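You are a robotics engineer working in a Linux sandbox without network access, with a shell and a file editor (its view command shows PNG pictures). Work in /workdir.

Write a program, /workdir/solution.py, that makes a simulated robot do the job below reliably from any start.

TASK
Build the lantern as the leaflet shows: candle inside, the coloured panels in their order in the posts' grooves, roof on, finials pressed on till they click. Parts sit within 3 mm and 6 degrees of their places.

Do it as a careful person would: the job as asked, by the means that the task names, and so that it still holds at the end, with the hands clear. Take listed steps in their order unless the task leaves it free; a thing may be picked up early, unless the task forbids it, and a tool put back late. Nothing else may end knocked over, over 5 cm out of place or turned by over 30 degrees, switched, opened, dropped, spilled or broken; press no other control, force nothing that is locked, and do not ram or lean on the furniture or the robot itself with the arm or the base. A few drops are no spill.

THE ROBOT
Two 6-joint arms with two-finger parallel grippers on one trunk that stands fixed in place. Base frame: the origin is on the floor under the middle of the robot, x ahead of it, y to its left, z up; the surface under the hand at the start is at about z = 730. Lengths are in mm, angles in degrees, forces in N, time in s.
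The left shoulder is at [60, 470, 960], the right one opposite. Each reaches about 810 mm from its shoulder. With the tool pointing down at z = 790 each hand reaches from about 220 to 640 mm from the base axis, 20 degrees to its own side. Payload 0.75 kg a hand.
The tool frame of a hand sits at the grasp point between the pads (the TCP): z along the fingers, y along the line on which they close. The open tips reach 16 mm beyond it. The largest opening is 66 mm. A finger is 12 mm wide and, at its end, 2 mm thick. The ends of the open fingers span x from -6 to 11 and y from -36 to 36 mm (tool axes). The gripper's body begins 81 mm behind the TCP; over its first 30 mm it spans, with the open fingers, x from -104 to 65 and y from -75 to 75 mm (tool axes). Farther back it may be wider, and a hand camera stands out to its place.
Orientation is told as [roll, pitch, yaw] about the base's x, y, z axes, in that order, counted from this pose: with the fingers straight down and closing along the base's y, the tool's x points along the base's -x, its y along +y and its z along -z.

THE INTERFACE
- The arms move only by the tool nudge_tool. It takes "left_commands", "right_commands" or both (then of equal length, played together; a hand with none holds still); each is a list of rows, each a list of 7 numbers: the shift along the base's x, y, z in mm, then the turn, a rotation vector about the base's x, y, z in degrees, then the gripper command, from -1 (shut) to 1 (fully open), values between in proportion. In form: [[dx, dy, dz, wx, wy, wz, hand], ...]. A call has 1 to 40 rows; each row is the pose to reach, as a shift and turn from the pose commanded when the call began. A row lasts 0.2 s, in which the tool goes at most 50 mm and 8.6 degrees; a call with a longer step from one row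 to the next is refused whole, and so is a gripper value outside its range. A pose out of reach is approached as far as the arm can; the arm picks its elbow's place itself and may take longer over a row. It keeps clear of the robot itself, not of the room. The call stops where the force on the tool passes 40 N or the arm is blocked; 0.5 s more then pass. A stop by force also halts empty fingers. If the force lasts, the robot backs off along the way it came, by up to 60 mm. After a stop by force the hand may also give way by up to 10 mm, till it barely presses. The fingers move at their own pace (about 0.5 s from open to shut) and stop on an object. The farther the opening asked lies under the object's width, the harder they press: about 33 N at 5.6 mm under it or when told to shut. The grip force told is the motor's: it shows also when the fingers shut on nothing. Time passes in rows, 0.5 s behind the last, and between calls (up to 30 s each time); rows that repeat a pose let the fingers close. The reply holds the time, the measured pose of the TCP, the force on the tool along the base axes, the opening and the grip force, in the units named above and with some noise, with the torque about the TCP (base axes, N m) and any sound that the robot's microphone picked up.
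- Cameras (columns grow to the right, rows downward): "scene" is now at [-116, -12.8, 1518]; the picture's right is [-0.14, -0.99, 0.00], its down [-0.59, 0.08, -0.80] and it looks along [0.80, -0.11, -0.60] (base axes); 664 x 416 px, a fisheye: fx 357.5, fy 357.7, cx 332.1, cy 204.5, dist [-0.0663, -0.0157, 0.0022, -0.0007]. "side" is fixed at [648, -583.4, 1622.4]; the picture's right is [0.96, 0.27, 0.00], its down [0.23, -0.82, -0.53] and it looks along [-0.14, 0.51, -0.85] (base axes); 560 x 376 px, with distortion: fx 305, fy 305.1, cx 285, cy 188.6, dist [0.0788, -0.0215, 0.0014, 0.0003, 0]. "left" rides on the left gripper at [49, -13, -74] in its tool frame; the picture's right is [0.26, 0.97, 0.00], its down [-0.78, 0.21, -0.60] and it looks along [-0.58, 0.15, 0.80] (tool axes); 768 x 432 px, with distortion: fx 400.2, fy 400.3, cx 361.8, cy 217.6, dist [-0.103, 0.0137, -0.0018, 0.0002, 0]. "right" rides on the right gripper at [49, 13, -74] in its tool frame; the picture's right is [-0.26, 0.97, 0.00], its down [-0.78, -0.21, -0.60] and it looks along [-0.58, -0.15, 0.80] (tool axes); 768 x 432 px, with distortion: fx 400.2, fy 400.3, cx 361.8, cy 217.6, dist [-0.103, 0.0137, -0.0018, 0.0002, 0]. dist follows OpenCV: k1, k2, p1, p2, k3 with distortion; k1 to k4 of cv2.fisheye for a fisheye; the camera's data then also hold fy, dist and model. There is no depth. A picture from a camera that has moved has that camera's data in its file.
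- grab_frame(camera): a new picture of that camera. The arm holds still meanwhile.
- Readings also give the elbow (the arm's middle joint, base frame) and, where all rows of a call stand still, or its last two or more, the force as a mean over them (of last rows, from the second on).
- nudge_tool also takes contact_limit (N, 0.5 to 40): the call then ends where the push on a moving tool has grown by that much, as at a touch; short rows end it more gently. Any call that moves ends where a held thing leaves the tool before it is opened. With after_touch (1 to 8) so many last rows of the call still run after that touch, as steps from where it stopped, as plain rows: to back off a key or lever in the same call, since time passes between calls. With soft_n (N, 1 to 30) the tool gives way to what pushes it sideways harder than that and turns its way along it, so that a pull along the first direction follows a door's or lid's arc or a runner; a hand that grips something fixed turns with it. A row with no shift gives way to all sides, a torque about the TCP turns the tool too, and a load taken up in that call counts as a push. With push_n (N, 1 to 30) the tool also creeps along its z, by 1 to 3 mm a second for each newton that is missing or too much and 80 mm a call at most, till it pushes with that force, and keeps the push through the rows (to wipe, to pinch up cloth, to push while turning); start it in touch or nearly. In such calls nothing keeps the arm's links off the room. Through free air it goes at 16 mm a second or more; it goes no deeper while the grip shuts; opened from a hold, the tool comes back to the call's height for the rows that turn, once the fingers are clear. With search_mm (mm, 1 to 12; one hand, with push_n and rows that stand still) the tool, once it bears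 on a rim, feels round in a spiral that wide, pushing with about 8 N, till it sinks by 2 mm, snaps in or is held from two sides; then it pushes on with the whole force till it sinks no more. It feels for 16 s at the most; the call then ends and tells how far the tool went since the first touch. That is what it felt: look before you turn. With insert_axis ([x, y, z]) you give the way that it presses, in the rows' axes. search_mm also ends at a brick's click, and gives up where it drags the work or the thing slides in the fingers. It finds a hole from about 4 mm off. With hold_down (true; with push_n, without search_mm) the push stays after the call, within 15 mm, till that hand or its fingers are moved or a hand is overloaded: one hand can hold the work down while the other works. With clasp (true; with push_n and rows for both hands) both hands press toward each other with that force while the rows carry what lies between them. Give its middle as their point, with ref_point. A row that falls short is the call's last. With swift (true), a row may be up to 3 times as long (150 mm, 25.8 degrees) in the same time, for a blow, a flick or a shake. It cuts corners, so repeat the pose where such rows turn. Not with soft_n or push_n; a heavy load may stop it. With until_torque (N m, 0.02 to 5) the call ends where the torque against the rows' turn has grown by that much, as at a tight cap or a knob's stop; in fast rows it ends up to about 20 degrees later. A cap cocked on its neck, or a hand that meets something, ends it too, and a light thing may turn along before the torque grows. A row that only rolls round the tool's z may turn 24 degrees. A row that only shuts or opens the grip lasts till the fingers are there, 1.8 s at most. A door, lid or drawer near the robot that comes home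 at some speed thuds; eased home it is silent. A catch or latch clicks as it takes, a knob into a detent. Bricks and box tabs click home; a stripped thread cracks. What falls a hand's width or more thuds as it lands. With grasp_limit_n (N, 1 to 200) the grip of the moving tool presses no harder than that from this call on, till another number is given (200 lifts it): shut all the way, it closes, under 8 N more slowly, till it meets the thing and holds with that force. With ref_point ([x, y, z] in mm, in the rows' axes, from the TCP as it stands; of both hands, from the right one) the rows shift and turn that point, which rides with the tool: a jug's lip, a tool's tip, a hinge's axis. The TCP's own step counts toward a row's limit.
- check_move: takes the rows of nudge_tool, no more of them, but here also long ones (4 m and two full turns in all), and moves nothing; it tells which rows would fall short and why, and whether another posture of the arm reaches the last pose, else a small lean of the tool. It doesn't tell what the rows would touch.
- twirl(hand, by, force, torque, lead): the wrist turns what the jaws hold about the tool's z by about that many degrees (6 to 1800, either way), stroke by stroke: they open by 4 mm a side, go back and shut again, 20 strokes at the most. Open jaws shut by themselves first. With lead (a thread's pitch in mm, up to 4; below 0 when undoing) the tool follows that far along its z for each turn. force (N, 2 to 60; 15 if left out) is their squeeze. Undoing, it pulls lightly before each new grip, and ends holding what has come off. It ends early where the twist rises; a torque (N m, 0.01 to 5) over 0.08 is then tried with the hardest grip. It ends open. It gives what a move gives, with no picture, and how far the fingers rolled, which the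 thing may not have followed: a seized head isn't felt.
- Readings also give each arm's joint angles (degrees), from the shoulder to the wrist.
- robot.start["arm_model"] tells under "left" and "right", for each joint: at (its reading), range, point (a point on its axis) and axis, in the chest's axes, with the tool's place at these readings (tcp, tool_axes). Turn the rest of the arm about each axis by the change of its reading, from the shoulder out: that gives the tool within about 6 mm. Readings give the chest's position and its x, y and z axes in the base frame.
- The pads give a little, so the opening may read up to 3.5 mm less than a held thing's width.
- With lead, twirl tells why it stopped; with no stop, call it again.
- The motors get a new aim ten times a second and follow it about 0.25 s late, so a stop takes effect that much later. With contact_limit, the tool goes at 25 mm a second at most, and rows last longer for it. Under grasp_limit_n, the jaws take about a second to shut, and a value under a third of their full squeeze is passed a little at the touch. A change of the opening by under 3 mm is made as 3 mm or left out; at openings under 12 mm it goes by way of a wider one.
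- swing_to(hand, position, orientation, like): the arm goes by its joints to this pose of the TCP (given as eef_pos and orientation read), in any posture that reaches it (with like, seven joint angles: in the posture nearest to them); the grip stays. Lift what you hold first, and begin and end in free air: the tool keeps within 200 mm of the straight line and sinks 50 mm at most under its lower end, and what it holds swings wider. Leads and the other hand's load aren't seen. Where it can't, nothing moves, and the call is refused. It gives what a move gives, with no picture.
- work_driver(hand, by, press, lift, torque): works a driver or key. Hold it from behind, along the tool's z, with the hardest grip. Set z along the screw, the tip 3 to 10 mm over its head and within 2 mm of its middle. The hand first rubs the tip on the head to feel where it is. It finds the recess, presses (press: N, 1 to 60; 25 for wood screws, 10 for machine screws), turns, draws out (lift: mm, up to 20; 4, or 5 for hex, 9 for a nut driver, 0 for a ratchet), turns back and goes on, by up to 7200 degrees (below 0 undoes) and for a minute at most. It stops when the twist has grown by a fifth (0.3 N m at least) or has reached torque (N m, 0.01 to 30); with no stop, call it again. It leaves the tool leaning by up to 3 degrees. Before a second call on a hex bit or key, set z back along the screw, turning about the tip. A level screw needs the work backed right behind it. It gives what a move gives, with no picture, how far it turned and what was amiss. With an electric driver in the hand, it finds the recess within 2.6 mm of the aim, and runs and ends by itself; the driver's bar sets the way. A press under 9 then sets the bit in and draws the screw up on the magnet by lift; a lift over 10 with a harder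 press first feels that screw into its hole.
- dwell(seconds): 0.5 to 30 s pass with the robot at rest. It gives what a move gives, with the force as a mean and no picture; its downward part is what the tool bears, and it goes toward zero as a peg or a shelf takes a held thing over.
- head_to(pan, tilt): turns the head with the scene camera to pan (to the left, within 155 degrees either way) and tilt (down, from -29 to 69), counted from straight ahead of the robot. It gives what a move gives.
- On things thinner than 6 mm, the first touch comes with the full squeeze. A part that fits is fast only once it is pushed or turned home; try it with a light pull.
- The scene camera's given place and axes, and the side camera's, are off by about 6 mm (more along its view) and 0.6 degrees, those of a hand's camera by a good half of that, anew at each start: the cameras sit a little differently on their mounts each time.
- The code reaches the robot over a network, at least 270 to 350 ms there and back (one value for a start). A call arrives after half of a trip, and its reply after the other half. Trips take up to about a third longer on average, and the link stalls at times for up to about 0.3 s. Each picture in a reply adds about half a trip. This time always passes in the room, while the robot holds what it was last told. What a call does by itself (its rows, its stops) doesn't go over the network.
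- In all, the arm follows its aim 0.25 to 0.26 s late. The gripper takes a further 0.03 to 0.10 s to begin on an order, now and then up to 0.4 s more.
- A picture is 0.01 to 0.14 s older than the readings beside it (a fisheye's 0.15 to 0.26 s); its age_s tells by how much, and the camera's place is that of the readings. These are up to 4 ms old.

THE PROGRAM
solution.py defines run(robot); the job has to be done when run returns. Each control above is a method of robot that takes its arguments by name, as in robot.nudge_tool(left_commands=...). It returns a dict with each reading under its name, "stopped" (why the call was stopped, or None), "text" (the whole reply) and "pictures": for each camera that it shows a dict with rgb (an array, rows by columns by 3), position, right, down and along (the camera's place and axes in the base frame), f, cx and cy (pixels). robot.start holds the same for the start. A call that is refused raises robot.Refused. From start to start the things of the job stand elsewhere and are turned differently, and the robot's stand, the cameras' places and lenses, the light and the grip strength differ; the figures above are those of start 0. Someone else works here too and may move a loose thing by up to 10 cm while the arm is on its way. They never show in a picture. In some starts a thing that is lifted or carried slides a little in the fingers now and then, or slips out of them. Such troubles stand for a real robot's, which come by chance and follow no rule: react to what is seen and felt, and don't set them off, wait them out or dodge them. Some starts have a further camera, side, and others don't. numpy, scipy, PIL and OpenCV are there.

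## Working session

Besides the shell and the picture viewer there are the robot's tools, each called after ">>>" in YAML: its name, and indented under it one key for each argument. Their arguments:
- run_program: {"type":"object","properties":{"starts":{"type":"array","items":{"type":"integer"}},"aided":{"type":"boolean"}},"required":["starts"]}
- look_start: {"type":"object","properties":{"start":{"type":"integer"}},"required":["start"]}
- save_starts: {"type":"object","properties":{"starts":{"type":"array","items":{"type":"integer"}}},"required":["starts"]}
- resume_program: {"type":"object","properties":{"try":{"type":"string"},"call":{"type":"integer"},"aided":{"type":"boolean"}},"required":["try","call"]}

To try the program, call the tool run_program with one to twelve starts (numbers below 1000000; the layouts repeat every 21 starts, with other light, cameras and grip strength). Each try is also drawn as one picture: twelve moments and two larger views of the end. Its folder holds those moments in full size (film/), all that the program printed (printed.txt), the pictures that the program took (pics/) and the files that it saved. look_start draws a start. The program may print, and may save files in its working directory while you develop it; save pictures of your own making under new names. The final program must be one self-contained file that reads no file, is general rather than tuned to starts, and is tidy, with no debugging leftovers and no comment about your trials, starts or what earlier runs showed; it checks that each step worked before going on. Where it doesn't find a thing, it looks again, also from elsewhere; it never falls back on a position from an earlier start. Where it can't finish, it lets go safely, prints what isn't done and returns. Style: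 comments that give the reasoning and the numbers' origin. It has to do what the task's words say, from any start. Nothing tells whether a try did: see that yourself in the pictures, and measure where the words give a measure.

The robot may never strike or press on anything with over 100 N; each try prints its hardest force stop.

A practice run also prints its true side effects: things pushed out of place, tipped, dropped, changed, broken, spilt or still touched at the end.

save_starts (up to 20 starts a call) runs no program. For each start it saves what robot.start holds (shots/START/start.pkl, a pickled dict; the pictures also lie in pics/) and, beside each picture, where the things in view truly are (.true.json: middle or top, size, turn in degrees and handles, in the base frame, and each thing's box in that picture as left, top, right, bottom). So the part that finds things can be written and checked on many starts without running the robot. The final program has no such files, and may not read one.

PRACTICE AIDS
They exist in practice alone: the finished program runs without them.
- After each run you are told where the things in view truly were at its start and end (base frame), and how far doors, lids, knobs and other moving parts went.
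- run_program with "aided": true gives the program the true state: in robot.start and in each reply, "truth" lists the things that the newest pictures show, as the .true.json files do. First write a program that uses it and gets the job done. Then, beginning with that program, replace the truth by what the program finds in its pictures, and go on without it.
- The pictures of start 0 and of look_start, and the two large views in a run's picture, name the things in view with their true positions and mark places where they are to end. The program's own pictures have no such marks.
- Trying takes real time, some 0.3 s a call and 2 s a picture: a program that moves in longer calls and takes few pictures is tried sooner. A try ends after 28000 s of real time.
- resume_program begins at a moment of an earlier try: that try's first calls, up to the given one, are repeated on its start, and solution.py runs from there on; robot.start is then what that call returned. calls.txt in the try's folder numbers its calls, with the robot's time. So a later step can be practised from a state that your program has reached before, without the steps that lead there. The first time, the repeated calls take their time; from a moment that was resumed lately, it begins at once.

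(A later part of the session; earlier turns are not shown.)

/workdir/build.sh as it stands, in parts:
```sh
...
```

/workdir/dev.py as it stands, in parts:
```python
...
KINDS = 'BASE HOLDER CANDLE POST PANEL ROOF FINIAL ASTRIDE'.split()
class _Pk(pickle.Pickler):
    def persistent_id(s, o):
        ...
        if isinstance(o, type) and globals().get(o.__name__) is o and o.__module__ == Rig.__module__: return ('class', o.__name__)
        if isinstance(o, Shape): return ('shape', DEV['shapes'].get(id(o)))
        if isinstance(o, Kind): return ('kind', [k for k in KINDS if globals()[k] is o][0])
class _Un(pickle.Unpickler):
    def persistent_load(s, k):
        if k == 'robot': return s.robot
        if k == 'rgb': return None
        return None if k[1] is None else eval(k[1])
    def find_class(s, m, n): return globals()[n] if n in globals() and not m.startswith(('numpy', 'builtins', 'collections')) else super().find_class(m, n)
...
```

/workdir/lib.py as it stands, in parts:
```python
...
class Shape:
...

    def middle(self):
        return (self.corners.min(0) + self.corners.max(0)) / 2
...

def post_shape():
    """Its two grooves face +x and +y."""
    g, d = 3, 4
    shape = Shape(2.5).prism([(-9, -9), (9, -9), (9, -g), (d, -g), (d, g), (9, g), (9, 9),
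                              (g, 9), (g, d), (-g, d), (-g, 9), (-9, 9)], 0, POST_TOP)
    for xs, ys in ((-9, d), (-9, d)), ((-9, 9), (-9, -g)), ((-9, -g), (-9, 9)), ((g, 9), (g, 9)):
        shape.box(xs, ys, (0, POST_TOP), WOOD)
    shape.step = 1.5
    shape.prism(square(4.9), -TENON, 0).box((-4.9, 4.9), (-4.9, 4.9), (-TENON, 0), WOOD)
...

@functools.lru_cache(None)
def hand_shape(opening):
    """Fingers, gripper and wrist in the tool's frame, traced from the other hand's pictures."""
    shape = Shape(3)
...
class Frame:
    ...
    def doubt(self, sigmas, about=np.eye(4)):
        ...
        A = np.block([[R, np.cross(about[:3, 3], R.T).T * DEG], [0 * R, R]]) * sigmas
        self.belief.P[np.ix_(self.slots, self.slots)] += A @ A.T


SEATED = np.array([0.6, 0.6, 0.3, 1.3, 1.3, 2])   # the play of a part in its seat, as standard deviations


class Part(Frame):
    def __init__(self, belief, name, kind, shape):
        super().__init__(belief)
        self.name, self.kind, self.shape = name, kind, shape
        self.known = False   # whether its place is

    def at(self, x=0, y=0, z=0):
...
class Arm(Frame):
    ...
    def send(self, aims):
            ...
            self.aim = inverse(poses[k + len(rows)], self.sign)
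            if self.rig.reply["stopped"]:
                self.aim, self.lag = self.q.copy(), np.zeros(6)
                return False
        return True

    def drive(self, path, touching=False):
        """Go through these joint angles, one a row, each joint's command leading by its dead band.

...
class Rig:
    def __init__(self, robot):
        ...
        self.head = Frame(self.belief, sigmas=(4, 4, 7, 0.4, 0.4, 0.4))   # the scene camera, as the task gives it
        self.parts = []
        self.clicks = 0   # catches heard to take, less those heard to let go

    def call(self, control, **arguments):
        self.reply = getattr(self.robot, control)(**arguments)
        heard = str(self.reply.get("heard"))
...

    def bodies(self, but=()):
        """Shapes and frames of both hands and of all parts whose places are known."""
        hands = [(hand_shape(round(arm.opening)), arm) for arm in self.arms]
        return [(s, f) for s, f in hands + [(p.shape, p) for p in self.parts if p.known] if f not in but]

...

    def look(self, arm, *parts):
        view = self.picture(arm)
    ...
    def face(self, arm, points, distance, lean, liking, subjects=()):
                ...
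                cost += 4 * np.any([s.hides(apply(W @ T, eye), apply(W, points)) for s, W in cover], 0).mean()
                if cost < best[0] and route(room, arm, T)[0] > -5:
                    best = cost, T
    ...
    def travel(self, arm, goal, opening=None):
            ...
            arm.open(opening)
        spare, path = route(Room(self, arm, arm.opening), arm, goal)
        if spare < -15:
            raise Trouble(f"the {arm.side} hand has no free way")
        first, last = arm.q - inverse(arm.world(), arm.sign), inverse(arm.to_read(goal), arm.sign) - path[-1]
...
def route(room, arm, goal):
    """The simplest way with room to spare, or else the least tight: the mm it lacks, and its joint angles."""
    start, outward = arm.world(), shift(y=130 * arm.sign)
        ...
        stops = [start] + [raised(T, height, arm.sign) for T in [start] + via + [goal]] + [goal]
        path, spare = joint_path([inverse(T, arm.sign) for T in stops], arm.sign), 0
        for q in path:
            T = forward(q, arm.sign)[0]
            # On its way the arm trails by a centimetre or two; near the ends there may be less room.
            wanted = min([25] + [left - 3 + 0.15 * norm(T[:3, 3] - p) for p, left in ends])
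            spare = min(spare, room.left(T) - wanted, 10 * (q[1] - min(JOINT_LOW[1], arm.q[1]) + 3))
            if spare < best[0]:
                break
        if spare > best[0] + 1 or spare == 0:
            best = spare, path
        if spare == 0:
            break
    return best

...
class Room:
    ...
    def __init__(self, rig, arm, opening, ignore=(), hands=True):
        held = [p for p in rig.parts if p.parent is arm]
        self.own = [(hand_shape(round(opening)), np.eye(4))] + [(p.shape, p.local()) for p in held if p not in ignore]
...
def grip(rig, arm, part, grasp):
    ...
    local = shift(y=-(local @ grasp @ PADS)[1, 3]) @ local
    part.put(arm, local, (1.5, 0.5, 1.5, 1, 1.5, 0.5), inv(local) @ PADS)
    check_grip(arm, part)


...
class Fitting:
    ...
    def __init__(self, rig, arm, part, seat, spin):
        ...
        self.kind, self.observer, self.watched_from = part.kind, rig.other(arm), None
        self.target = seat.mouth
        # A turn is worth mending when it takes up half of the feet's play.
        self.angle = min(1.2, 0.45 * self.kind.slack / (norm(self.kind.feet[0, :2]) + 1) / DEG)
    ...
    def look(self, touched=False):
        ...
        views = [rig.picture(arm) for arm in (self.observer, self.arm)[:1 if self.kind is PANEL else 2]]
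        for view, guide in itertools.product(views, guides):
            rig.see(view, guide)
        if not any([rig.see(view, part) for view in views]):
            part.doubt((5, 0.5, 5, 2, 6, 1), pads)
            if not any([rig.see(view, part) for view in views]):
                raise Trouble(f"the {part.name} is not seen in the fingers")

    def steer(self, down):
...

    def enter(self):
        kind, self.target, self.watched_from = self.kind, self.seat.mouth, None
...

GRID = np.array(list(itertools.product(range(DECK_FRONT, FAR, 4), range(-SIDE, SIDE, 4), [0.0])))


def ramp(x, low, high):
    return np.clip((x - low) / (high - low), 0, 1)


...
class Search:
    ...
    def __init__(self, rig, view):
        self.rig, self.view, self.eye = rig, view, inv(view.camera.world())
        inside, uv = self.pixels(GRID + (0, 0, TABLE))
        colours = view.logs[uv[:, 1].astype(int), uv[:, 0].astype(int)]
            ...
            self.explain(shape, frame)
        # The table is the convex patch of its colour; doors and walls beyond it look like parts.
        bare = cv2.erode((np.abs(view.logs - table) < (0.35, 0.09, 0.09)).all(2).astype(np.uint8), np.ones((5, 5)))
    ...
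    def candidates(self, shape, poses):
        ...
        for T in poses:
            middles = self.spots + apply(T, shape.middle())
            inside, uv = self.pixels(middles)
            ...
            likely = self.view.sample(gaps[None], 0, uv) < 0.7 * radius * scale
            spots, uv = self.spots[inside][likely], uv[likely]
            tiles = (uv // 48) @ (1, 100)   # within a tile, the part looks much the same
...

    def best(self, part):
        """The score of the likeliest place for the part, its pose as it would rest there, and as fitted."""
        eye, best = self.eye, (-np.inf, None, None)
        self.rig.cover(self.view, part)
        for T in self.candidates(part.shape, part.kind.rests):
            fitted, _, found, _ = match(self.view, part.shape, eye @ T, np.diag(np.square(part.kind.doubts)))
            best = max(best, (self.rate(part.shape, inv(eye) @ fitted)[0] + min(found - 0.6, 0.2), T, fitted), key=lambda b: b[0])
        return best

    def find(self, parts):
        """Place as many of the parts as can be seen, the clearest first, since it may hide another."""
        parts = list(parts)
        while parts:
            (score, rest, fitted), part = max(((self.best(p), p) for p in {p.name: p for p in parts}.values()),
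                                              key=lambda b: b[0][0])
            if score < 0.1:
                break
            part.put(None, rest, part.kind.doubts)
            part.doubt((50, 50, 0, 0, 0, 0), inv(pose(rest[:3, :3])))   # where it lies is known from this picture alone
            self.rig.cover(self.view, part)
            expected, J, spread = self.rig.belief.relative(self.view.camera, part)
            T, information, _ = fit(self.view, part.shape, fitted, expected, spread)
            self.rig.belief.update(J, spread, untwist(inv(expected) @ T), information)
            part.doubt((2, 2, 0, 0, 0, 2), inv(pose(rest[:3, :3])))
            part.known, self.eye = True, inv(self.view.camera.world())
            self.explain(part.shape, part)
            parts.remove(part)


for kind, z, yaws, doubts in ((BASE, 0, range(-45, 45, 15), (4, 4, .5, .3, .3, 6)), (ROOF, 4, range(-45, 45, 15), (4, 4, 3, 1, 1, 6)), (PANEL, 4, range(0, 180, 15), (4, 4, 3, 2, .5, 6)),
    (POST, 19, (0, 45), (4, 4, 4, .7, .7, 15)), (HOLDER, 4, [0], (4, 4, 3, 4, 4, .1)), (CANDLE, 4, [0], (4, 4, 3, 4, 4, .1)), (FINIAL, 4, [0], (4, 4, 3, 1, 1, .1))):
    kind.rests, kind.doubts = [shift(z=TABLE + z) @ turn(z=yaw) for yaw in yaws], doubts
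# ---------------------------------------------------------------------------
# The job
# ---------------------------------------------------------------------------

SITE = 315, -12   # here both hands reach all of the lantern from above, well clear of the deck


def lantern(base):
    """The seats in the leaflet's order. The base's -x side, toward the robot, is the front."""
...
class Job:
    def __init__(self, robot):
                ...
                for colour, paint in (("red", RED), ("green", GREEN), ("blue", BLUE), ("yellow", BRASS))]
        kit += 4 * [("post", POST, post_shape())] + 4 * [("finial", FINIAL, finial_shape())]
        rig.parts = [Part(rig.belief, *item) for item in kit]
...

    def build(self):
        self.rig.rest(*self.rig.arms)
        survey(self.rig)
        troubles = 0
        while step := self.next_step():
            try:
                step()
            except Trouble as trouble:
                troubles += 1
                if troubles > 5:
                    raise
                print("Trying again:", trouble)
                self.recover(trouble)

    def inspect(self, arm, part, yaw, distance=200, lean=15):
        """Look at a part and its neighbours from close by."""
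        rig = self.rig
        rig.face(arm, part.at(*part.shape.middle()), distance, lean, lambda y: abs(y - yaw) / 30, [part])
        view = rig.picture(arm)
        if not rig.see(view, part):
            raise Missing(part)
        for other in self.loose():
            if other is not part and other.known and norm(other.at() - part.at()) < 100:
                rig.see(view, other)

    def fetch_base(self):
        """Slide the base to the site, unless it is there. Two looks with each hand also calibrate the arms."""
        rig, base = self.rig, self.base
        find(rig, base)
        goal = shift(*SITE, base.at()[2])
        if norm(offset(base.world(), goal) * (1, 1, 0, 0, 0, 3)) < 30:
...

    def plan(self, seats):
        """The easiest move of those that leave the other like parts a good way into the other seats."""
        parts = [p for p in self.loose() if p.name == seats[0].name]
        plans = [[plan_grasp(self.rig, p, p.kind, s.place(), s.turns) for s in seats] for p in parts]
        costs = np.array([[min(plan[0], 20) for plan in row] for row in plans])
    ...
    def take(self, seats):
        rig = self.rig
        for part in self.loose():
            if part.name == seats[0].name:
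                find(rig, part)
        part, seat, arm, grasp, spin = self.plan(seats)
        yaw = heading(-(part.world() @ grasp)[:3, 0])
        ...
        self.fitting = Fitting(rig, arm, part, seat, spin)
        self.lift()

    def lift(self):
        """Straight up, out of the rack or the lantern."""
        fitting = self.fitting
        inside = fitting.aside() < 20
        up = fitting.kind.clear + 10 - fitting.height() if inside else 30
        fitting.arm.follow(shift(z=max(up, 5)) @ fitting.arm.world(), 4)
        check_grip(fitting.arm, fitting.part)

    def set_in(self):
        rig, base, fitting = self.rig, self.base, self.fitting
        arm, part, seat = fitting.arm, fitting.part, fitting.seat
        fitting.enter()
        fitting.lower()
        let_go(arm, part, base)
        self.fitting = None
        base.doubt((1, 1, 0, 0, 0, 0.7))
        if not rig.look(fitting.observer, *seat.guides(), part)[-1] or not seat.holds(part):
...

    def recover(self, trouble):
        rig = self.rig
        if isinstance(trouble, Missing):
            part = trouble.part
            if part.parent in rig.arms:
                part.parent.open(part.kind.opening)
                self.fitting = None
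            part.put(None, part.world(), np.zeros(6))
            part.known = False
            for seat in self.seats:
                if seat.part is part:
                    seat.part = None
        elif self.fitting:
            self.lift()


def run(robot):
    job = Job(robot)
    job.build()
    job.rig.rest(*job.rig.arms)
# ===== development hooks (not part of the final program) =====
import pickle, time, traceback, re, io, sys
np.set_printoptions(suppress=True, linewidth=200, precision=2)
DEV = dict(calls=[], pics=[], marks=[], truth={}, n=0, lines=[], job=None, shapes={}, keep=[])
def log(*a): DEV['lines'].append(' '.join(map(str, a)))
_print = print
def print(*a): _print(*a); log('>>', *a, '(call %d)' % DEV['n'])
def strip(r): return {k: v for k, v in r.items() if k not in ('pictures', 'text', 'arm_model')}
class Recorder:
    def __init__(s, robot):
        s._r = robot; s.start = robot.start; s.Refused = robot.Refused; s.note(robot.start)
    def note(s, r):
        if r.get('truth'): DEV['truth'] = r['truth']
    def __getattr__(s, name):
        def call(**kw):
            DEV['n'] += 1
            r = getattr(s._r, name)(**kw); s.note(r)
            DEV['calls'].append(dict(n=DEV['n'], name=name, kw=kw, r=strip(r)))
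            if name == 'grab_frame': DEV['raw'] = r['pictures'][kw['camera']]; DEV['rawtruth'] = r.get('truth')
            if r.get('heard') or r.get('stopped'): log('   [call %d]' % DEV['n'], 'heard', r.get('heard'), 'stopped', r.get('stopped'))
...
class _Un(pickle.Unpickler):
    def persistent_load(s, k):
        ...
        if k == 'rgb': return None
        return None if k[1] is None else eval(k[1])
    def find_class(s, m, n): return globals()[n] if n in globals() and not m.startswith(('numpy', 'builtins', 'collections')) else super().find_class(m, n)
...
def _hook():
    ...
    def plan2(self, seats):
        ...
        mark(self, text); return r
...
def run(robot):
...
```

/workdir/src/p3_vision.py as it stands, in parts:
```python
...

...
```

```bash
cd /workdir && python3 - <<'E'
def sub(f,a,b):
    s=open('src/'+f).read(); assert s.count(a)==1,(f,a,s.count(a)); open('src/'+f,'w').write(s.replace(a,b))
# shapes
sub('p2_shapes.py','''    def middle(self):''','''    def add(self, other, T):
        """Take in the sharp edges and the lumps of another shape at T."""
        self.edges += [(apply(T, points), directions @ T[:3, :3].T) for points, directions in other.edges]
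        for corners, paint in other.lumps:
            self.solid(apply(T, corners), paint)

    def middle(self):''')
sub('p2_shapes.py','''def post_shape():
    """Its two grooves face +x and +y."""
    g, d = 3, 4
    shape = Shape(2.5).prism([(-9, -9), (9, -9), (9, -g), (d, -g), (d, g), (9, g), (9, 9),
                              (g, 9), (g, d), (-g, d), (-g, 9), (-9, 9)], 0, POST_TOP)
    for xs, ys in ((-9, d), (-9, d)), ((-9, 9), (-9, -g)), ((-9, -g), (-9, 9)), ((g, 9), (g, 9)):
        shape.box(xs, ys, (0, POST_TOP), WOOD)
''','''@functools.cache
def post_shape(grooved):
    """Its two grooves face +x and +y. The shape without them serves till they have been found."""
    shape, g, d = Shape(2.5), 3, 4
    if grooved:
        shape.prism([(-9, -9), (9, -9), (9, -g), (d, -g), (d, g), (9, g), (9, 9),
                     (g, 9), (g, d), (-g, d), (-g, 9), (-9, 9)], 0, POST_TOP)
        for xs, ys in ((-9, d), (-9, d)), ((-9, 9), (-9, -g)), ((-9, -g), (-9, 9)), ((g, 9), (g, 9)):
            shape.box(xs, ys, (0, POST_TOP), WOOD)
    else:
        shape.prism(square(9), 0, POST_TOP).box((-9, 9), (-9, 9), (0, POST_TOP), WOOD)
''')
sub('p2_shapes.py','@functools.lru_cache(None)\ndef hand_shape','@functools.cache\ndef hand_shape')
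# belief
sub('p4_belief.py','''        self.belief.P[np.ix_(self.slots, self.slots)] += A @ A.T
''','''        self.belief.P[np.ix_(self.slots, self.slots)] += A @ A.T

    def spin(self, angle):
        """Turn the frame about its own z, and keep what is known of its errors."""
        belief, slots, R = self.belief, self.slots, turn(z=angle)
        A = block_diag(R[:3, :3], R[:3, :3])
        belief.x[slots] = belief.x[slots] @ A
        belief.P[:, slots] = belief.P[:, slots] @ A
        belief.P[slots] = A.T @ belief.P[slots]
        self.nominal = self.nominal @ R
''')
sub('p4_belief.py','''        self.known = False   # whether its place is
''','''        self.lost = True
        self.searches = 0   # how often it has been sought

    def known(self):
        """Whether its place is known, and that of the part it sits on."""
        return not (self.lost or isinstance(self.parent, Part) and self.parent.lost)
''')
sub('p4_belief.py','''            if self.rig.reply["stopped"]:
                self.aim, self.lag = self.q.copy(), np.zeros(6)
                return False
        return True
''','''            if self.rig.reply["stopped"]:
                self.aim, self.lag = self.q.copy(), np.zeros(6)
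                # Fingers that only leaned on a thing are also stopped when it leaves them; they go on.
                harmless = "left the tool" in self.rig.reply["stopped"] and not self.rig.borne(self)
                return harmless and self.send(poses[np.argmin([norm(offset(self.read, T)) for T in poses]):])
        return True
''')
# rig
sub('p5_rig.py','''    def bodies(self, but=()):''','''    def borne(self, frame):
        """The parts in this hand, or on this part."""
        return [part for part in self.parts if part.parent is frame]

    def bodies(self, but=()):''')
sub('p5_rig.py','for p in self.parts if p.known]','for p in self.parts if p.known()]')
sub('p5_rig.py','held = [p for p in rig.parts if p.parent is arm]','held = rig.borne(arm)')
sub('p5_rig.py','''    def look(self, arm, *parts):''','''    def seek(self, views, part, wider, about=np.eye(4)):
        """The same over several pictures. A part that fits in none is sought again with more doubt."""
        seen = {self.see(view, part) for view in views} - {None}
        if seen == {False}:
            part.doubt(wider, about)
            seen = {self.see(view, part, least=0.6) for view in views} - {None}
        return max(seen, default=None)

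    def look(self, arm, *parts):''')
sub('p5_rig.py','route(room, arm, T)[0] > -5','route(room, arm, T)[0] > 0.8')
sub('p5_rig.py','''        spare, path = route(Room(self, arm, arm.opening), arm, goal)
        if spare < -15:
''','''        room = Room(self, arm, arm.opening)
        while (left := room.left(arm.world())) < 8:   # fingers that are still among the parts rise straight out
            up = shift(z=20) @ arm.world()
            if room.left(up) < left - 2 or not reachable(up, arm.sign):
                break
            arm.follow(up, 5, touching=True)
        ease, path = route(room, arm, goal)
        if ease < 0.4:
''')
sub('p5_rig.py','''    """The simplest way with room to spare, or else the least tight: the mm it lacks, and its joint angles."""''',
'''    """The simplest roomy way, or else the least tight: its share of the room wanted, and its joint angles."""''')
sub('p5_rig.py','''        path, spare = joint_path([inverse(T, arm.sign) for T in stops], arm.sign), 0
''','''        path, ease = joint_path([inverse(T, arm.sign) for T in stops], arm.sign), 1
''')
sub('p5_rig.py','''            wanted = min([25] + [left - 3 + 0.15 * norm(T[:3, 3] - p) for p, left in ends])
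            spare = min(spare, room.left(T) - wanted, 10 * (q[1] - min(JOINT_LOW[1], arm.q[1]) + 3))
            if spare < best[0]:
                break
        if spare > best[0] + 1 or spare == 0:
            best = spare, path
        if spare == 0:
            break
''','''            wanted = np.clip(min(left - 3 + 0.15 * norm(T[:3, 3] - p) for p, left in ends), 2, 25)
            leaning = min(JOINT_LOW[1], arm.q[1]) - q[1]
            ease = min(ease, room.left(T) / wanted, 2 - leaning / 3)
            if ease < best[0]:
                break
        if ease == 1:
            return ease, path
        if ease > best[0] + 0.04:
            best = ease, path
''')
# skills
sub('p6_skills.py','''    part.put(arm, local, (1.5, 0.5, 1.5, 1, 1.5, 0.5), inv(local) @ PADS)
    check_grip(arm, part)
''','''    part.put(arm, local, (1.5, 0.5, 1.5, 1, 1.5, 0.5), inv(local) @ PADS)
    check_grip(arm, part)
''')
sub('p6_skills.py','''        for view, guide in itertools.product(views, guides):
            rig.see(view, guide)
        if not any([rig.see(view, part) for view in views]):
            part.doubt((5, 0.5, 5, 2, 6, 1), pads)
            if not any([rig.see(view, part) for view in views]):
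                raise Trouble(f"the {part.name} is not seen in the fingers")
''','''        seen = [rig.seek(views, guide, SEATED * (2, 2, 1, 0, 0, 1) if guide is guides[0] else 1.5 * SEATED) for guide in guides]
        if not any(seen) and seen[0] is False:
            raise Missing(guides[0])
        if not rig.seek(views, part, (5, 0.5, 5, 2, 6, 1), pads):
            raise Trouble(f"the {part.name} is not seen in the fingers")
''')
sub('p6_skills.py','''        self.target = seat.mouth
        # A turn''','''        self.target, self.source = seat.mouth, part.world()
        # A turn''')
sub('p6_skills.py','''    def enter(self):''','''    def lift(self):
        """Straight up, out of the rack or the lantern."""
        up = self.kind.clear + 10 - self.height() if self.aside() < 20 else 30
        self.arm.follow(shift(z=max(up, 5)) @ self.arm.world(), 4)
        check_grip(self.arm, self.part)

    def put_back(self):
        """Return the part to where it stood."""
        tool = self.source @ inv(self.part.local())
        self.rig.travel(self.arm, shift(z=30) @ tool)
        for up in 15, 2:
            self.arm.follow(shift(z=up) @ tool, 4)
            self.arm.settle(shift(z=up) @ tool)
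        let_go(self.arm, self.part, None)

    def enter(self):''')
# search
s=open('src/p7_search.py').read()
a=s.index('    def best(')
s=s[:a]+'''    def best(self, part):
        """The score of the likeliest place for the part, the shape sought, its pose at rest there, and as fitted."""
        shape, (height, yaws, doubts) = part.shape, STANCES[part.kind]
        if self.rig.borne(part):
            shape = Shape(3)
            for piece in [part] + self.rig.borne(part):
                shape.add(piece.shape, inv(part.world()) @ piece.world())
        self.rig.cover(self.view, part)
        options = [(-1, None, None, None)]
        for T in self.candidates(shape, [shift(z=TABLE + height) @ turn(z=yaw) for yaw in yaws]):
            fitted, _, found, _ = match(self.view, shape, self.eye @ T, np.diag(np.square(doubts)))
            options.append((self.rate(shape, inv(self.eye) @ fitted)[0] + min(found - 0.6, 0.2), shape, T, fitted))
        return max(options, key=lambda option: option[0])

    def place(self, parts):
        """Place as many of the parts as can be seen, the clearest first, since it may hide another."""
        belief = self.rig.belief
        while parts := [part for part in parts if part.lost]:
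            unlike = {part.name: part for part in parts}.values()
            score, shape, rest, fitted, part = max(((*self.best(p), p) for p in unlike), key=lambda b: b[0])
            if score < 0.45:   # parts in plain sight score 0.55 or more; look-alikes and leftovers less
                break
            part.put(None, rest, STANCES[part.kind][2])
            part.doubt((50, 50, 0, 0, 0, 0))   # where it stands is known from this picture alone
            expected, J, spread = belief.relative(self.view.camera, part)
            T, information, _ = fit(self.view, shape, fitted, expected, spread)
            belief.update(J, spread, untwist(inv(expected) @ T), information)
            part.doubt((2, 2, 0, 0, 0, 12 if part.kind is POST else 2))
            part.lost, self.eye = False, inv(self.view.camera.world())
            self.explain(shape, part)


def find(rig, parts):
    """Seek those of the parts that are lost: with the head's camera, and with the hands' all over the table."""
    lost = [part for part in parts if part.lost]
    if not lost:
        return
    for arm in rig.arms:   # over everything, since a lost part may stand anywhere
        rig.travel(arm, raised(arm.world(), rest_pose(arm)[2, 3], arm.sign))
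        rig.rest(arm)
    spots = itertools.product((330, 530), range(-450, 451, 180), [TABLE])
    vantages = [None] + sorted(spots, key=lambda spot: norm(spot - lost[0].at()))
    # A part that was sought before may have been mistaken, so each search begins elsewhere.
    first = max(lost[0].searches - 1, 0) % 3
    lost[0].searches += 1
    for spot in vantages[first:] + vantages[:first]:
        arm = rig.left if spot and spot[1] > 0 else rig.right
        rig.rest(*[other for other in rig.arms if other is not arm or not spot])
        if not spot:
            view = rig.overview()
        elif rig.borne(arm):
            continue
        else:
            rig.face(arm, spot, 340, 10, lambda yaw: abs(yaw + 30 * arm.sign) / 30)
            view = rig.picture(arm)
        search = Search(rig, view)
        for kind in STANCES:
            search.place([part for part in lost if part.kind is kind])
        if not any(part.lost for part in lost):
            return


def read_grooves(rig, post):
    """Turn a post's frame to its grooves. They show only from close by, as dark stripes down two faces."""
    arm, darkness = rig.left if post.at()[1] > 0 else rig.right, {}
    rig.rest(rig.other(arm))
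    stripes = np.array([[(9.2, y, z) for z in between(10, POST_TOP, 3)] for y in (-6, 0, 6)])
    for wish in 45, -45, 20, 70:
        rig.face(arm, [post.at(z=30), post.at(z=POST_TOP)], 220, 25, lambda yaw: abs(yaw + wish * arm.sign) / 20, [post])
        view = rig.picture(arm)
        if not darkness:   # from afar, not even the turn of its square was plain
            rig.cover(view, post)
            found = {}
            for angle in 0, 30, 60:
                found[angle] = match(view, post.shape, *rig.belief.relative(view.camera, post)[::2])[2]
                post.spin(30)
            post.spin(max(found, key=found.get) - 90)
        if not rig.see(view, post):
            raise Missing(post)
        T = inv(view.camera.world()) @ post.world()
        for face in SQUARE:
            F = T @ turn(z=face)
            shown = np.all([view.shows(post.shape, F, stripe) for stripe in stripes], 0)
            if shown.sum() > 10 and abs(heading(inv(F)[:3, 3])) < 72:
                beside, middle, beyond = view.sample(view.logs[None, ..., 0], 0, view.pixels(apply(F, stripes[:, shown])))
                darkness[face] = np.median((beside + beyond) / 2 - middle)
        # A groove is darker than its lands by 0.4 or more in log brightness, the grain by 0.1 at most.
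        # Opposite faces differ, so two neighbouring ones tell all.
        fitting = [face for face in SQUARE if all((dark > 0.25) == ((other - face) % 360 < 180) for other, dark in darkness.items())]
        if len(fitting) == 1:
            post.spin(fitting[0])
            post.shape = post_shape(grooved=True)
            return
    raise Missing(post)
'''
s=s.replace('''

def ramp(''','''# How each kind stands when it is sought: the height of its frame above the table (a tray's floor is
# 6 mm up), the turns to try, and how far off these it may be. Those that others could pass for come first.
STANCES = {ROOF: (4, range(-45, 45, 15), (4, 4, 3, 1, 1, 6)),
           BASE: (0, range(-45, 45, 15), (4, 4, 0.5, 0.3, 0.3, 6)),
           PANEL: (4, range(0, 180, 15), (4, 4, 3, 2, 0.5, 6)),
           POST: (TENON + 7, (0, 45), (4, 4, 4, 0.7, 0.7, 15)),
           HOLDER: (4, [0], (4, 4, 3, 4, 4, 0.1)),
           CANDLE: (4, [0], (4, 4, 3, 4, 4, 0.1)),
           FINIAL: (4, [0], (4, 4, 3, 1, 1, 0.1))}


def ramp(''',1)
open('src/p7_search.py','w').write(s)
# job
sub('p8_job.py','post_shape())]','post_shape(grooved=False))]')
s=open('src/p8_job.py').read()
a=s.index('    def build('); b=s.index('    def inspect(')
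s=s[:a]+'''    def build(self):
        """Work till all is done (True), or till one step has failed too often."""
        self.rig.rest(*self.rig.arms)
        failures, trouble = 0, None
        while (step := self.next_step()) and failures < 8:
            try:
                if trouble:
                    self.recover(trouble)
                    step = self.next_step()
                trouble, done = None, self.progress()
                step()
                failures *= self.progress() <= done
            except (Trouble, self.rig.robot.Refused) as new:
                print("Trouble:", new)
                failures, trouble = failures + 1, new
        return not step

    def progress(self):
        return self.at_site + sum(bool(seat.part) for seat in self.seats) + self.rig.clicks

    def locate(self, parts):
        """Make sure that the places of these parts are known, and of all others if they can be found."""
        if any(part.lost for part in parts):
            find(self.rig, sorted(self.rig.parts, key=lambda part: part not in parts))
        for part in parts:
            if part.lost:
                raise Trouble(f"the {part.name} is nowhere to be seen")

'''+s[b:]
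s=s.replace("other.known and","other.known() and").replace("        find(rig, base)\n","        self.locate([base])\n")
s=s.replace('''        for part in self.loose():
            if part.name == seats[0].name:
                find(rig, part)
''','''        parts = [part for part in self.loose() if part.name == seats[0].name]
        self.locate([self.base] + parts)
        for part in parts:
            if part.shape is post_shape(grooved=False):
                read_grooves(rig, part)
''').replace("self.plan(seats)","self.plan(parts, seats)").replace("def plan(self, seats):","def plan(self, parts, seats):").replace("        parts = [p for p in self.loose() if p.name == seats[0].name]\n","")
a=s.index('    def lift('); b=s.index('    def set_in(')
s=s[:a]+s[b:]
s=s.replace("        self.lift()\n\n    def set_in","        self.fitting.lift()\n\n    def set_in")
s=s.replace("        fitting.enter()\n","        self.locate([base])\n        fitting.enter()\n")
a=s.index('    def recover(')
s=s[:a]+'''    def recover(self, trouble):
        """Get clear of the parts, and forget what has turned out wrong."""
        missing = trouble.part if isinstance(trouble, Missing) else None
        if self.fitting and self.fitting.part is not missing:
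            self.fitting.lift()
        else:
            self.fitting = None
            for arm in self.rig.arms:
                for part in self.rig.borne(arm):
                    let_go(arm, part, None)
        if missing:
            missing.put(None, missing.world(), np.zeros(6))
            missing.lost = True
            if missing.kind is POST:
                missing.shape = post_shape(grooved=False)
            for seat in self.seats:
                if seat.part is missing:
                    seat.part = None
            if missing is self.base and not self.fitting and not self.rig.borne(missing):
                self.at_site = False

    def finish(self):
        """Leave nothing in the hands and the hands clear, and tell what is not done."""
        steps = [self.fitting.put_back] if self.fitting else []
        for step in steps + [functools.partial(self.rig.rest, arm) for arm in self.rig.arms]:
            try:
                step()
            except (Trouble, self.rig.robot.Refused) as trouble:
                print("Trouble:", trouble)
        undone = [f"a {seat.name} is not in place" for seat in self.seats if not seat.part]
        undone += ["not all finials have clicked"] * (self.rig.clicks < 4)
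        print("Not done: " + "; ".join(undone) if undone else "The lantern is built.")


def run(robot):
    job = Job(robot)
    job.build()
    job.finish()
'''
open('src/p8_job.py','w').write(s)
d=open('dev.py').read()
d=d.replace("def plan2(self, seats):","def plan2(self, parts, seats):").replace("plan(self, seats)","plan(self, parts, seats)")
d=d.replace("""    @functools.lru_cache(None)
    def _w(*a, _f=globals()[_n], _n=_n):
        s = _f(*a); DEV['shapes'][id(s)] = '%s(*%r)' % (_n, a);""","""    @functools.lru_cache(None)
    def _w(*a, _f=globals()[_n], _n=_n, **k):
        s = _f(*a, **k); DEV['shapes'][id(s)] = '%s(*%r, **%r)' % (_n, a, k);""")
d=d.replace("return None if k[1] is None else eval(k[1])","return None if k[1] is None else eval(k[1].replace('post_shape(*())', 'post_shape(grooved=True)'))")
d=d.replace("""; globals()['survey'] = lambda rig: None""","")
d=d.replace("""    Job.plan, Job.next_step""","""    best0, place0, grooves0 = Search.best, Search.place, read_grooves
    def best2(self, p): r = best0(self, p); DEV['score'] = DEV.get('score', []) + [(p.name, round(float(r[0]), 2))]; return r
    def against(p):
        T = [t for t in DEV['truth'] if t['name'].endswith(p.name)]
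        if not T: return p.at().round()
        t = min(T, key=lambda t: norm(p.at()[:2] - t['centre'][:2])); return '%s err %s yaw %.0f true %s tilt %s' % (p.at().round(), (p.at(*p.shape.middle()) - t['centre']).round(), heading(p.world()[:3, 0]), t.get('yaw'), t.get('tilt'))
    def place2(self, parts):
        DEV['score'] = []; lost = [p for p in parts if p.lost]; place0(self, parts)
        for p in lost: log('  SEARCH pic', len(DEV['pics']) - 1, p.name, 'lost' if p.lost else against(p), [s for n, s in DEV['score'] if n == p.name])
    def grooves2(rig, p): grooves0(rig, p); log('  GROOVES', against(p))
    Search.best, Search.place = best2, place2; globals()['read_grooves'] = grooves2
    Job.plan, Job.next_step""")
d=d.replace("def holds2(self, part): log('  RESULT', part.name, np.round(self.error(part), 1))","def holds2(self, part): log('  RESULT', part.name, np.round(self.error(part), 1))")
open('dev.py','w').write(d)
open('x0.py','w').write('')
E
./build.sh x0.py
cat > det_test.py <<'E'
from lib import *
from builtins import print
from show import load, rgb
import glob,os,tl,sys
def case(run,i):
    L=load(run) if isinstance(run,str) else run; p=L['pics'][i]; rig=thaw(p['state']); v=View(dict(p['meta'],rgb=rgb(p)))
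    v.camera=dict(scene=rig.head,left=rig.left.camera,right=rig.right.camera)[p['cam'][0]]
    for q in rig.parts:
        if 'known' in vars(q): q.lost=not vars(q).pop('known'); q.searches=0
    DEV['truth']=p['truth'] or []; DEV['lines'].clear()
    return rig,v
E
cat > q.py <<'E'
from det_test import *
for f in sorted(glob.glob('runs/02[67]_start*'))[int(sys.argv[1])::4]:
    L=load(os.path.basename(f))
    for i in 1,2,3,4:
        rig,v=case(L,i); W={p:(p.world(),p.shape) for p in rig.parts}; t0=time.process_time()
        for p in rig.parts: 
            p.lost=True
            if p.kind is POST: p.shape=post_shape(grooved=False)
        S=Search(rig,v); out=[]
        for kind in STANCES:
            S.place([p for p in rig.parts if p.kind is kind]); sc=DEV['score']
            for p in rig.parts:
                if p.kind is kind and not p.lost:
                    e=min(norm(W[q][0][:3,3]-p.at()) for q in W if q.name==p.name); out.append(p.name[:3]+('!!!%d'%e if e>35 else ''))
            out+=['(%s %.2f)'%(n[:3],s) for n,s in sc[-1:] if .2<s<.55]
        print(f[-7:],i,'%.0fs'%(time.process_time()-t0),*out)
E
(python3 q.py 0 > /tmp/a.txt 2>&1 & python3 q.py 1 > /tmp/b.txt 2>&1; wait); cat /tmp/a.txt /tmp/b.txt
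```

```text
Traceback (most recent call last):
  File "/workdir/q.py", line 11, in <module>
    S.place([p for p in rig.parts if p.kind is kind]); sc=DEV['score']
    ~~~~~~~^^^^^^^^^^^^^^^^^^^^^^^^^^^^^^^^^^^^^^^^^^
  File "/workdir/lib.py", line 1842, in place2
    DEV['score'] = []; lost = [p for p in parts if p.lost]; place0(self, parts)
                                                            ~~~~~~^^^^^^^^^^^^^
  File "/workdir/lib.py", line 1448, in place
    score, shape, rest, fitted, part = max(((*self.best(p), p) for p in unlike), key=lambda b: b[0])
                                       ~~~^^^^^^^^^^^^^^^^^^^^^^^^^^^^^^^^^^^^^^^^^^^^^^^^^^^^^^^^^^
  File "/workdir/lib.py", line 1448, in <genexpr>
    score, shape, rest, fitted, part = max(((*self.best(p), p) for p in unlike), key=lambda b: b[0])
                                              ~~~~~~~~~^^^
  File "/workdir/lib.py", line 1836, in best2
    def best2(self, p): r = best0(self, p); DEV['score'] = DEV.get('score', []) + [(p.name, round(float(r[0]), 2))]; return r
                            ~~~~~^^^^^^^^^
  File "/workdir/lib.py", line 1438, in best
    for T in self.candidates(shape, [shift(z=TABLE + height) @ turn(z=yaw) for yaw in yaws]):
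             ~~~~~~~~~~~~~~~^^^^^^^^^^^^^^^^^^^^^^^^^^^^^^^^^^^^^^^^^^^^^^^^^^^^^^^^^^^^^^^^
  File "/workdir/lib.py", line 1413, in candidates
    gaps = cv2.distanceTransform((cv2.blur(self.paints[shape.paint], (3, 3)) < 0.5).astype(np.uint8), cv2.DIST_L2, 3)
                                           ~~~~~~~~~~~^^^^^^^^^^^^^
IndexError: index 7 is out of bounds for axis 0 with size 7
Traceback (most recent call last):
  File "/workdir/q.py", line 11, in <module>
    S.place([p for p in rig.parts if p.kind is kind]); sc=DEV['score']
    ~~~~~~~^^^^^^^^^^^^^^^^^^^^^^^^^^^^^^^^^^^^^^^^^^
  File "/workdir/lib.py", line 1842, in place2
    DEV['score'] = []; lost = [p for p in parts if p.lost]; place0(self, parts)
                                                            ~~~~~~^^^^^^^^^^^^^
  File "/workdir/lib.py", line 1448, in place
    score, shape, rest, fitted, part = max(((*self.best(p), p) for p in unlike), key=lambda b: b[0])
                                       ~~~^^^^^^^^^^^^^^^^^^^^^^^^^^^^^^^^^^^^^^^^^^^^^^^^^^^^^^^^^^
  File "/workdir/lib.py", line 1448, in <genexpr>
    score, shape, rest, fitted, part = max(((*self.best(p), p) for p in unlike), key=lambda b: b[0])
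                                              ~~~~~~~~~^^^
  File "/workdir/lib.py", line 1836, in best2
    def best2(self, p): r = best0(self, p); DEV['score'] = DEV.get('score', []) + [(p.name, round(float(r[0]), 2))]; return r
                            ~~~~~^^^^^^^^^
  File "/workdir/lib.py", line 1438, in best
    for T in self.candidates(shape, [shift(z=TABLE + height) @ turn(z=yaw) for yaw in yaws]):
             ~~~~~~~~~~~~~~~^^^^^^^^^^^^^^^^^^^^^^^^^^^^^^^^^^^^^^^^^^^^^^^^^^^^^^^^^^^^^^^^
  File "/workdir/lib.py", line 1413, in candidates
    gaps = cv2.distanceTransform((cv2.blur(self.paints[shape.paint], (3, 3)) < 0.5).astype(np.uint8), cv2.DIST_L2, 3)
                                           ~~~~~~~~~~~^^^^^^^^^^^^^
IndexError: index 7 is out of bounds for axis 0 with size 7
```

```bash
cd /workdir && sed -i "s/        if 'known' in vars(q): q.lost=not vars(q).pop('known'); q.searches=0/&\n        if q.kind is PANEL: q.shape=panel_shape(dict(r=RED,g=GREEN,b=BLUE,y=BRASS)[q.name[0]])/" det_test.py; (python3 q.py 0 > /tmp/a.txt 2>&1 & python3 q.py 1 > /tmp/b.txt 2>&1; wait); cat /tmp/a.txt /tmp/b.txt | cut -c1-200 | tail -40
```

```text
_start1 1 10s bas pos pos pos pos (pos 0.52) hol fin fin fin
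_start1 2 5s pos hol (can 0.42) fin fin fin
Traceback (most recent call last):
  File "/workdir/q.py", line 9, in <module>
    S=Search(rig,v); out=[]
  File "/workdir/lib.py", line 1366, in __init__
    edge = ConvexHull(GRID[inside][view.sample(bare[None], 0, uv) > 0, :2]).equations
           ~~~~~~~~~~^^^^^^^^^^^^^^^^^^^^^^^^^^^^^^^^^^^^^^^^^^^^^^^^^^^^^^
  File "scipy/spatial/_qhull.pyx", line 2492, in scipy.spatial._qhull.ConvexHull.__init__
  File "scipy/spatial/_qhull.pyx", line 280, in scipy.spatial._qhull._Qhull.__init__
ValueError: No points given
_start4 1 9s bas pos pos pos hol can fin fin fin fin
_start4 2 5s (pos 0.44) hol can fin fin
_start4 3 8s bas pos pos (pos 0.35) hol can fin fin fin fin
_start4 4 6s roo bas pos!!!395 (pos 0.44)
_start8 1 9s bas pos pos pos hol fin fin fin fin
_start8 2 4s pos pos hol can fin fin
_start8 3 14s roo bas red gre yel
_start8 4 5s roo bas yel (pos 0.37)
start13 1 7s pos pos pos (pos 0.27) can fin fin fin fin
start13 2 4s (pos 0.41) can fin fin fin
start13 3 14s roo bas gre (pos 0.40) can fin fin fin fin
start13 4 5s roo bas (yel 0.41) fin!!!289
start18 1 9s bas pos pos pos (pos 0.33) can fin fin fin fin
start18 2 7s pos pos hol can fin fin fin
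start18 3 10s roo bas red gre blu yel
start18 4 5s roo bas yel
```

```bash
cd /workdir && cat > ed.py <<'E'
def sub(f,a,b):
    f=f if '/' in f or f=='dev.py' else 'src/'+[g for g in __import__('os').listdir('src') if g.startswith(f)][0]
    s=open(f).read(); assert s.count(a)==1,(f,a,s.count(a)); open(f,'w').write(s.replace(a,b))
def cut(f,a,b,new):
    f='src/'+[g for g in __import__('os').listdir('src') if g.startswith(f)][0]
    s=open(f).read(); assert s.count(a)==1,(f,a); i=s.index(a); j=s.index(b,i+1) if b else len(s); open(f,'w').write(s[:i]+new+s[j:])
E
python3 - <<'E'
from ed import *
sub('p7','''GRID = np.array(list(itertools.product(range(DECK_FRONT, FAR, 4), range(-SIDE, SIDE, 4), [0.0])))
''','')
sub('p7','self.pixels(GRID + (0, 0, TABLE))','self.pixels(rig.spots + (0, 0, TABLE))')
cut('p7',"        # The table is the convex patch","    def pixels",'''        if view.camera is rig.head and not rig.surveyed:
            # The table is the convex patch of its colour; doors and walls beyond it look like parts.
            bare = cv2.erode((np.abs(view.logs - table) < (0.35, 0.09, 0.09)).all(2).astype(np.uint8), np.ones((5, 5)))
            edge = ConvexHull(rig.spots[inside][view.sample(bare[None], 0, uv) > 0, :2]).equations
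            rig.spots, rig.surveyed = rig.spots[(rig.spots[:, :2] @ edge[:, :2].T + edge[:, 2]).max(1) < 10], True

''')
sub('p7','middles = self.spots +','middles = self.rig.spots +')
sub('p7','spots, uv = self.spots[inside]','spots, uv = self.rig.spots[inside]')
sub('p5','''        self.parts = []
''','''        self.parts = []
        # Where a part may stand, 4 mm apart. The first overview cuts this down to the table.
        self.spots = np.array(list(itertools.product(range(DECK_FRONT, FAR, 4), range(-SIDE, SIDE, 4), [0.0])))
        self.surveyed = False
''')
sub('dev.py',"        if isinstance(o, Shape): return","        if isinstance(o, np.ndarray) and o.ndim == 2 and len(o) > 9000 and o.shape[1] == 3: return 'spots'\n        if isinstance(o, Shape): return")
sub('dev.py',"        if k == 'rgb': return None","        if k == 'rgb': return None\n        if k == 'spots': return SPOTS")
sub('dev.py',"class _Pk(","SPOTS = np.array(list(itertools.product(range(DECK_FRONT, FAR, 4), range(-560, 420, 4), [0.0])))\nclass _Pk(")
sub('./det_test.py',"    DEV['truth']=","    rig.spots=SPOTS; rig.surveyed=True\n    DEV['truth']=")
E
./build.sh x0.py; cat > q.py <<'E'
from det_test import *
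for r in '026_start4','026_start5','026_start7':
    L=load(r); i=[p['i'] for p in L['pics'] if p['cam'][0]=='scene'][-1]
    rig,v=case(L,i); S=Search(rig,v); S.place([p for p in rig.parts if p.lost]); print(r,*DEV['lines'])
    for keep in 15,8,6,2:
        rig,v=case(L,i); b=rig.parts[0]; was=b.at(); b.lost=True; t0=time.process_time()
        if keep<15: continue
        S=Search(rig,v); S.place([b]); print(keep,was,*DEV['lines'],time.process_time()-t0)
E
python3 q.py
```

```text
026_start4   SEARCH pic -1 finial [537.  83. 734.] err [13. 15. -1.] yaw 0 true -90.0 tilt 0 [1.0]
15 [310.06  -4.64 729.32]   SEARCH pic -1 base [314.   4. 730.] err [3. 9. 1.] yaw 1 true -90.0 tilt 0 [0.89] 12.470443309
026_start5   SEARCH pic -1 finial [480. 147. 734.] err [ 7.  8. -2.] yaw -0 true -92.0 tilt 0 [0.98]
15 [311.38 -11.35 729.21]   SEARCH pic -1 base [317.  -3. 730.] err [5. 8. 0.] yaw 0 true -89.0 tilt 0 [0.77] 13.278524973000001
026_start7   SEARCH pic -1 finial [497. 194. 734.] err [ 6.  2. -2.] yaw 0 true -94.0 tilt 0 [0.88]
15 [315.64 -15.8  729.68]   SEARCH pic -1 base [317. -18. 730.] err [ 1. -4.  0.] yaw -1 true -92.0 tilt 0 [0.84] 12.824688409999997
```

>>> run_program:
  starts: [100,106,109]
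  aided: true

```text
start 100: the program ran to its end; ended at 1798 s after 1068 calls; force stops 0; side effects: none; picture: runs/028_start100/film.png
truly, at the start (base frame, mm): lantern base middle [575.0, -99.0, 741.0], turned -90.0 degrees; candle holder middle [488.0, 348.0, 745.0], turned 48.0 degrees; battery candle middle [324.0, 228.0, 748.0], turned -151.0 degrees; grooved post middle [593.0, 253.0, 812.0], turned -90.0 degrees; red panel middle [549.0, -282.0, 792.0], turned -87.0 degrees; grooved post middle [593.0, 193.0, 812.0], turned 0.0 degrees; yellow panel middle [461.0, -286.0, 792.0], turned -87.0 degrees; grooved post middle [593.0, 133.0, 812.0], turned 0.0 degrees; green panel middle [593.0, -280.0, 792.0], turned -87.0 degrees; grooved post middle [593.0, 73.0, 812.0], turned -90.0 degrees; blue panel middle [505.0, -284.0, 792.0], turned -87.0 degrees; domed roof middle [536.0, -423.0, 766.0], turned -87.0 degrees; brass finial middle [473.0, 123.0, 751.0], turned -90.0 degrees; brass finial middle [473.0, 68.0, 751.0], turned -90.0 degrees; brass finial middle [525.0, 123.0, 751.0], turned -90.0 degrees; brass finial middle [525.0, 68.0, 751.0], turned -90.0 degrees
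truly, at the end (base frame, mm): lantern base middle [318.0, -14.0, 741.0], turned -89.0 degrees; candle holder middle [318.0, -13.0, 753.0], turned 7.0 degrees; battery candle middle [317.0, -14.0, 779.0], turned -165.0 degrees; grooved post middle [268.0, 36.0, 813.0], turned -89.0 degrees; red panel middle [269.0, -15.0, 808.0], turned -89.0 degrees; grooved post middle [369.0, -63.0, 813.0], turned 88.0 degrees; yellow panel middle [318.0, -63.0, 808.0], turned -179.0 degrees; grooved post middle [269.0, -64.0, 812.0], turned 0.0 degrees; green panel middle [369.0, -12.0, 808.0], turned -89.0 degrees; grooved post middle [368.0, 37.0, 812.0], turned 180.0 degrees; blue panel middle [318.0, 37.0, 808.0], turned -179.0 degrees; domed roof middle [319.0, -14.0, 897.0], turned 1.0 degrees; brass finial middle [368.0, 37.0, 891.0], turned -104.0 degrees; brass finial middle [268.0, 36.0, 891.0], turned -118.0 degrees; brass finial middle [269.0, -64.0, 891.0], turned -131.0 degrees; brass finial middle [368.0, -63.0, 891.0], turned -108.0 degrees
The lantern is built.
cpu 185 s, 206 pictures, last: done, press [18, 17, 17, 21]

start 106: the program ran to its end; ended at 774 s after 443 calls; force stops 0; side effects: none; picture: runs/028_start106/film.png
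truly, at the start (base frame, mm): lantern base middle [536.0, -161.0, 741.0], turned -89.0 degrees; candle holder middle [480.0, 155.0, 751.0], turned 150.0 degrees; battery candle middle [351.0, 246.0, 748.0], turned -48.0 degrees; grooved post middle [593.0, 203.0, 812.0], turned -90.0 degrees; red panel middle [553.0, -332.0, 792.0], turned -87.0 degrees; grooved post middle [593.0, 143.0, 812.0], turned 0.0 degrees; yellow panel middle [465.0, -337.0, 792.0], turned -87.0 degrees; grooved post middle [593.0, 83.0, 812.0], turned 0.0 degrees; green panel middle [596.0, -330.0, 792.0], turned -87.0 degrees; grooved post middle [593.0, 23.0, 812.0], turned -90.0 degrees; blue panel middle [509.0, -334.0, 792.0], turned -87.0 degrees; domed roof middle [540.0, -473.0, 766.0], turned -87.0 degrees; brass finial middle [473.0, 73.0, 751.0], turned -90.0 degrees; brass finial middle [473.0, 18.0, 751.0], turned -90.0 degrees; brass finial middle [525.0, 73.0, 751.0], turned -90.0 degrees; brass finial middle [525.0, 18.0, 751.0], turned -90.0 degrees
truly, at the end (base frame, mm): lantern base middle [311.0, -6.0, 741.0], turned -91.0 degrees; candle holder middle [310.0, -6.0, 753.0], turned 147.0 degrees; battery candle middle [311.0, -7.0, 779.0], turned -64.0 degrees; grooved post middle [261.0, 44.0, 812.0], turned -92.0 degrees; red panel middle [553.0, -332.0, 792.0], turned -87.0 degrees; grooved post middle [260.0, -56.0, 812.0], turned -2.0 degrees; yellow panel middle [465.0, -337.0, 792.0], turned -87.0 degrees; grooved post middle [590.0, 84.0, 812.0], turned 0.0 degrees; green panel middle [596.0, -330.0, 792.0], turned -87.0 degrees; grooved post middle [361.0, 43.0, 813.0], turned 179.0 degrees; blue panel middle [509.0, -334.0, 792.0], turned -87.0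 degrees; domed roof middle [540.0, -473.0, 766.0], turned -87.0 degrees; brass finial middle [471.0, 74.0, 751.0], turned -90.0 degrees; brass finial middle [471.0, 19.0, 751.0], turned -90.0 degrees; brass finial middle [523.0, 74.0, 751.0], turned -90.0 degrees; brass finial middle [523.0, 19.0, 751.0], turned -90.0 degrees
Trouble: the post is not where it was
Trouble: the post is not where it was
Trouble: the post is not where it was
Trouble: the post is not where it was
Trouble: no hand can bring the post to its place
Trouble: no hand can bring the post to its place
Trouble: no hand can bring the post to its place
Trouble: no hand can bring the post to its place
Trouble: no hand can bring the post to its place
Trouble: no hand can bring the post to its place
Trouble: no hand can bring the post to its place
Trouble: no hand can bring the post to its place
Not done: a post is not in place; a blue panel is not in place; a green panel is not in place; a yellow panel is not in place; a red panel is not in place; a roof is not in place; a finial is not in place; a finial is not in place; a finial is not in place; a finial is not in place; not all finials have clicked
cpu 76 s, 117 pictures, last: take post, press None

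start 109: the program ran to its end; ended at 535 s after 289 calls; force stops 0; side effects: none; picture: runs/028_start109/film.png
truly, at the start (base frame, mm): lantern base middle [528.0, -97.0, 741.0], turned -90.0 degrees; candle holder middle [419.0, 180.0, 747.0], turned 72.0 degrees; battery candle middle [503.0, 262.0, 754.0], turned 146.0 degrees; grooved post middle [593.0, 253.0, 812.0], turned -90.0 degrees; red panel middle [572.0, -282.0, 792.0], turned -94.0 degrees; grooved post middle [593.0, 193.0, 812.0], turned 0.0 degrees; yellow panel middle [484.0, -276.0, 792.0], turned -94.0 degrees; grooved post middle [593.0, 133.0, 812.0], turned 0.0 degrees; green panel middle [616.0, -285.0, 792.0], turned -94.0 degrees; grooved post middle [593.0, 73.0, 812.0], turned -90.0 degrees; blue panel middle [528.0, -279.0, 792.0], turned -94.0 degrees; domed roof middle [543.0, -420.0, 766.0], turned -94.0 degrees; brass finial middle [473.0, 123.0, 751.0], turned -90.0 degrees; brass finial middle [473.0, 68.0, 751.0], turned -90.0 degrees; brass finial middle [525.0, 123.0, 751.0], turned -90.0 degrees; brass finial middle [525.0, 68.0, 751.0], turned -90.0 degrees
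truly, at the end (base frame, mm): lantern base middle [321.0, -18.0, 741.0], turned -91.0 degrees; candle holder middle [320.0, -19.0, 753.0], turned 53.0 degrees; battery candle middle [320.0, -20.0, 779.0], turned 41.0 degrees; grooved post middle [270.0, -67.0, 812.0], turned -2.0 degrees; red panel middle [572.0, -282.0, 792.0], turned -94.0 degrees; grooved post middle [272.0, 33.0, 812.0], turned -2.0 degrees; yellow panel middle [484.0, -276.0, 792.0], turned -94.0 degrees; grooved post middle [571.0, 132.0, 813.0], turned -3.0 degrees; green panel middle [616.0, -285.0, 792.0], turned -94.0 degrees; grooved post middle [372.0, 31.0, 813.0], turned 179.0 degrees; blue panel middle [528.0, -279.0, 792.0], turned -94.0 degrees; domed roof middle [543.0, -420.0, 766.0], turned -94.0 degrees; brass finial middle [452.0, 138.0, 751.0], turned -93.0 degrees; brass finial middle [448.0, 84.0, 751.0], turned -93.0 degrees; brass finial middle [503.0, 136.0, 751.0], turned -93.0 degrees; brass finial middle [500.0, 82.0, 751.0], turned -93.0 degrees
Trouble: the post is not where it was
Trouble: the post is not where it was
Trouble: no hand can bring the post to its place
Trouble: no hand can bring the post to its place
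Trouble: no hand can bring the post to its place
Trouble: no hand can bring the post to its place
Trouble: no hand can bring the post to its place
Trouble: no hand can bring the post to its place
Trouble: no hand can bring the post to its place
Trouble: no hand can bring the post to its place
Not done: a post is not in place; a blue panel is not in place; a green panel is not in place; a yellow panel is not in place; a red panel is not in place; a roof is not in place; a finial is not in place; a finial is not in place; a finial is not in place; a finial is not in place; not all finials have clicked
cpu 54 s, 71 pictures, last: take post, press None
```

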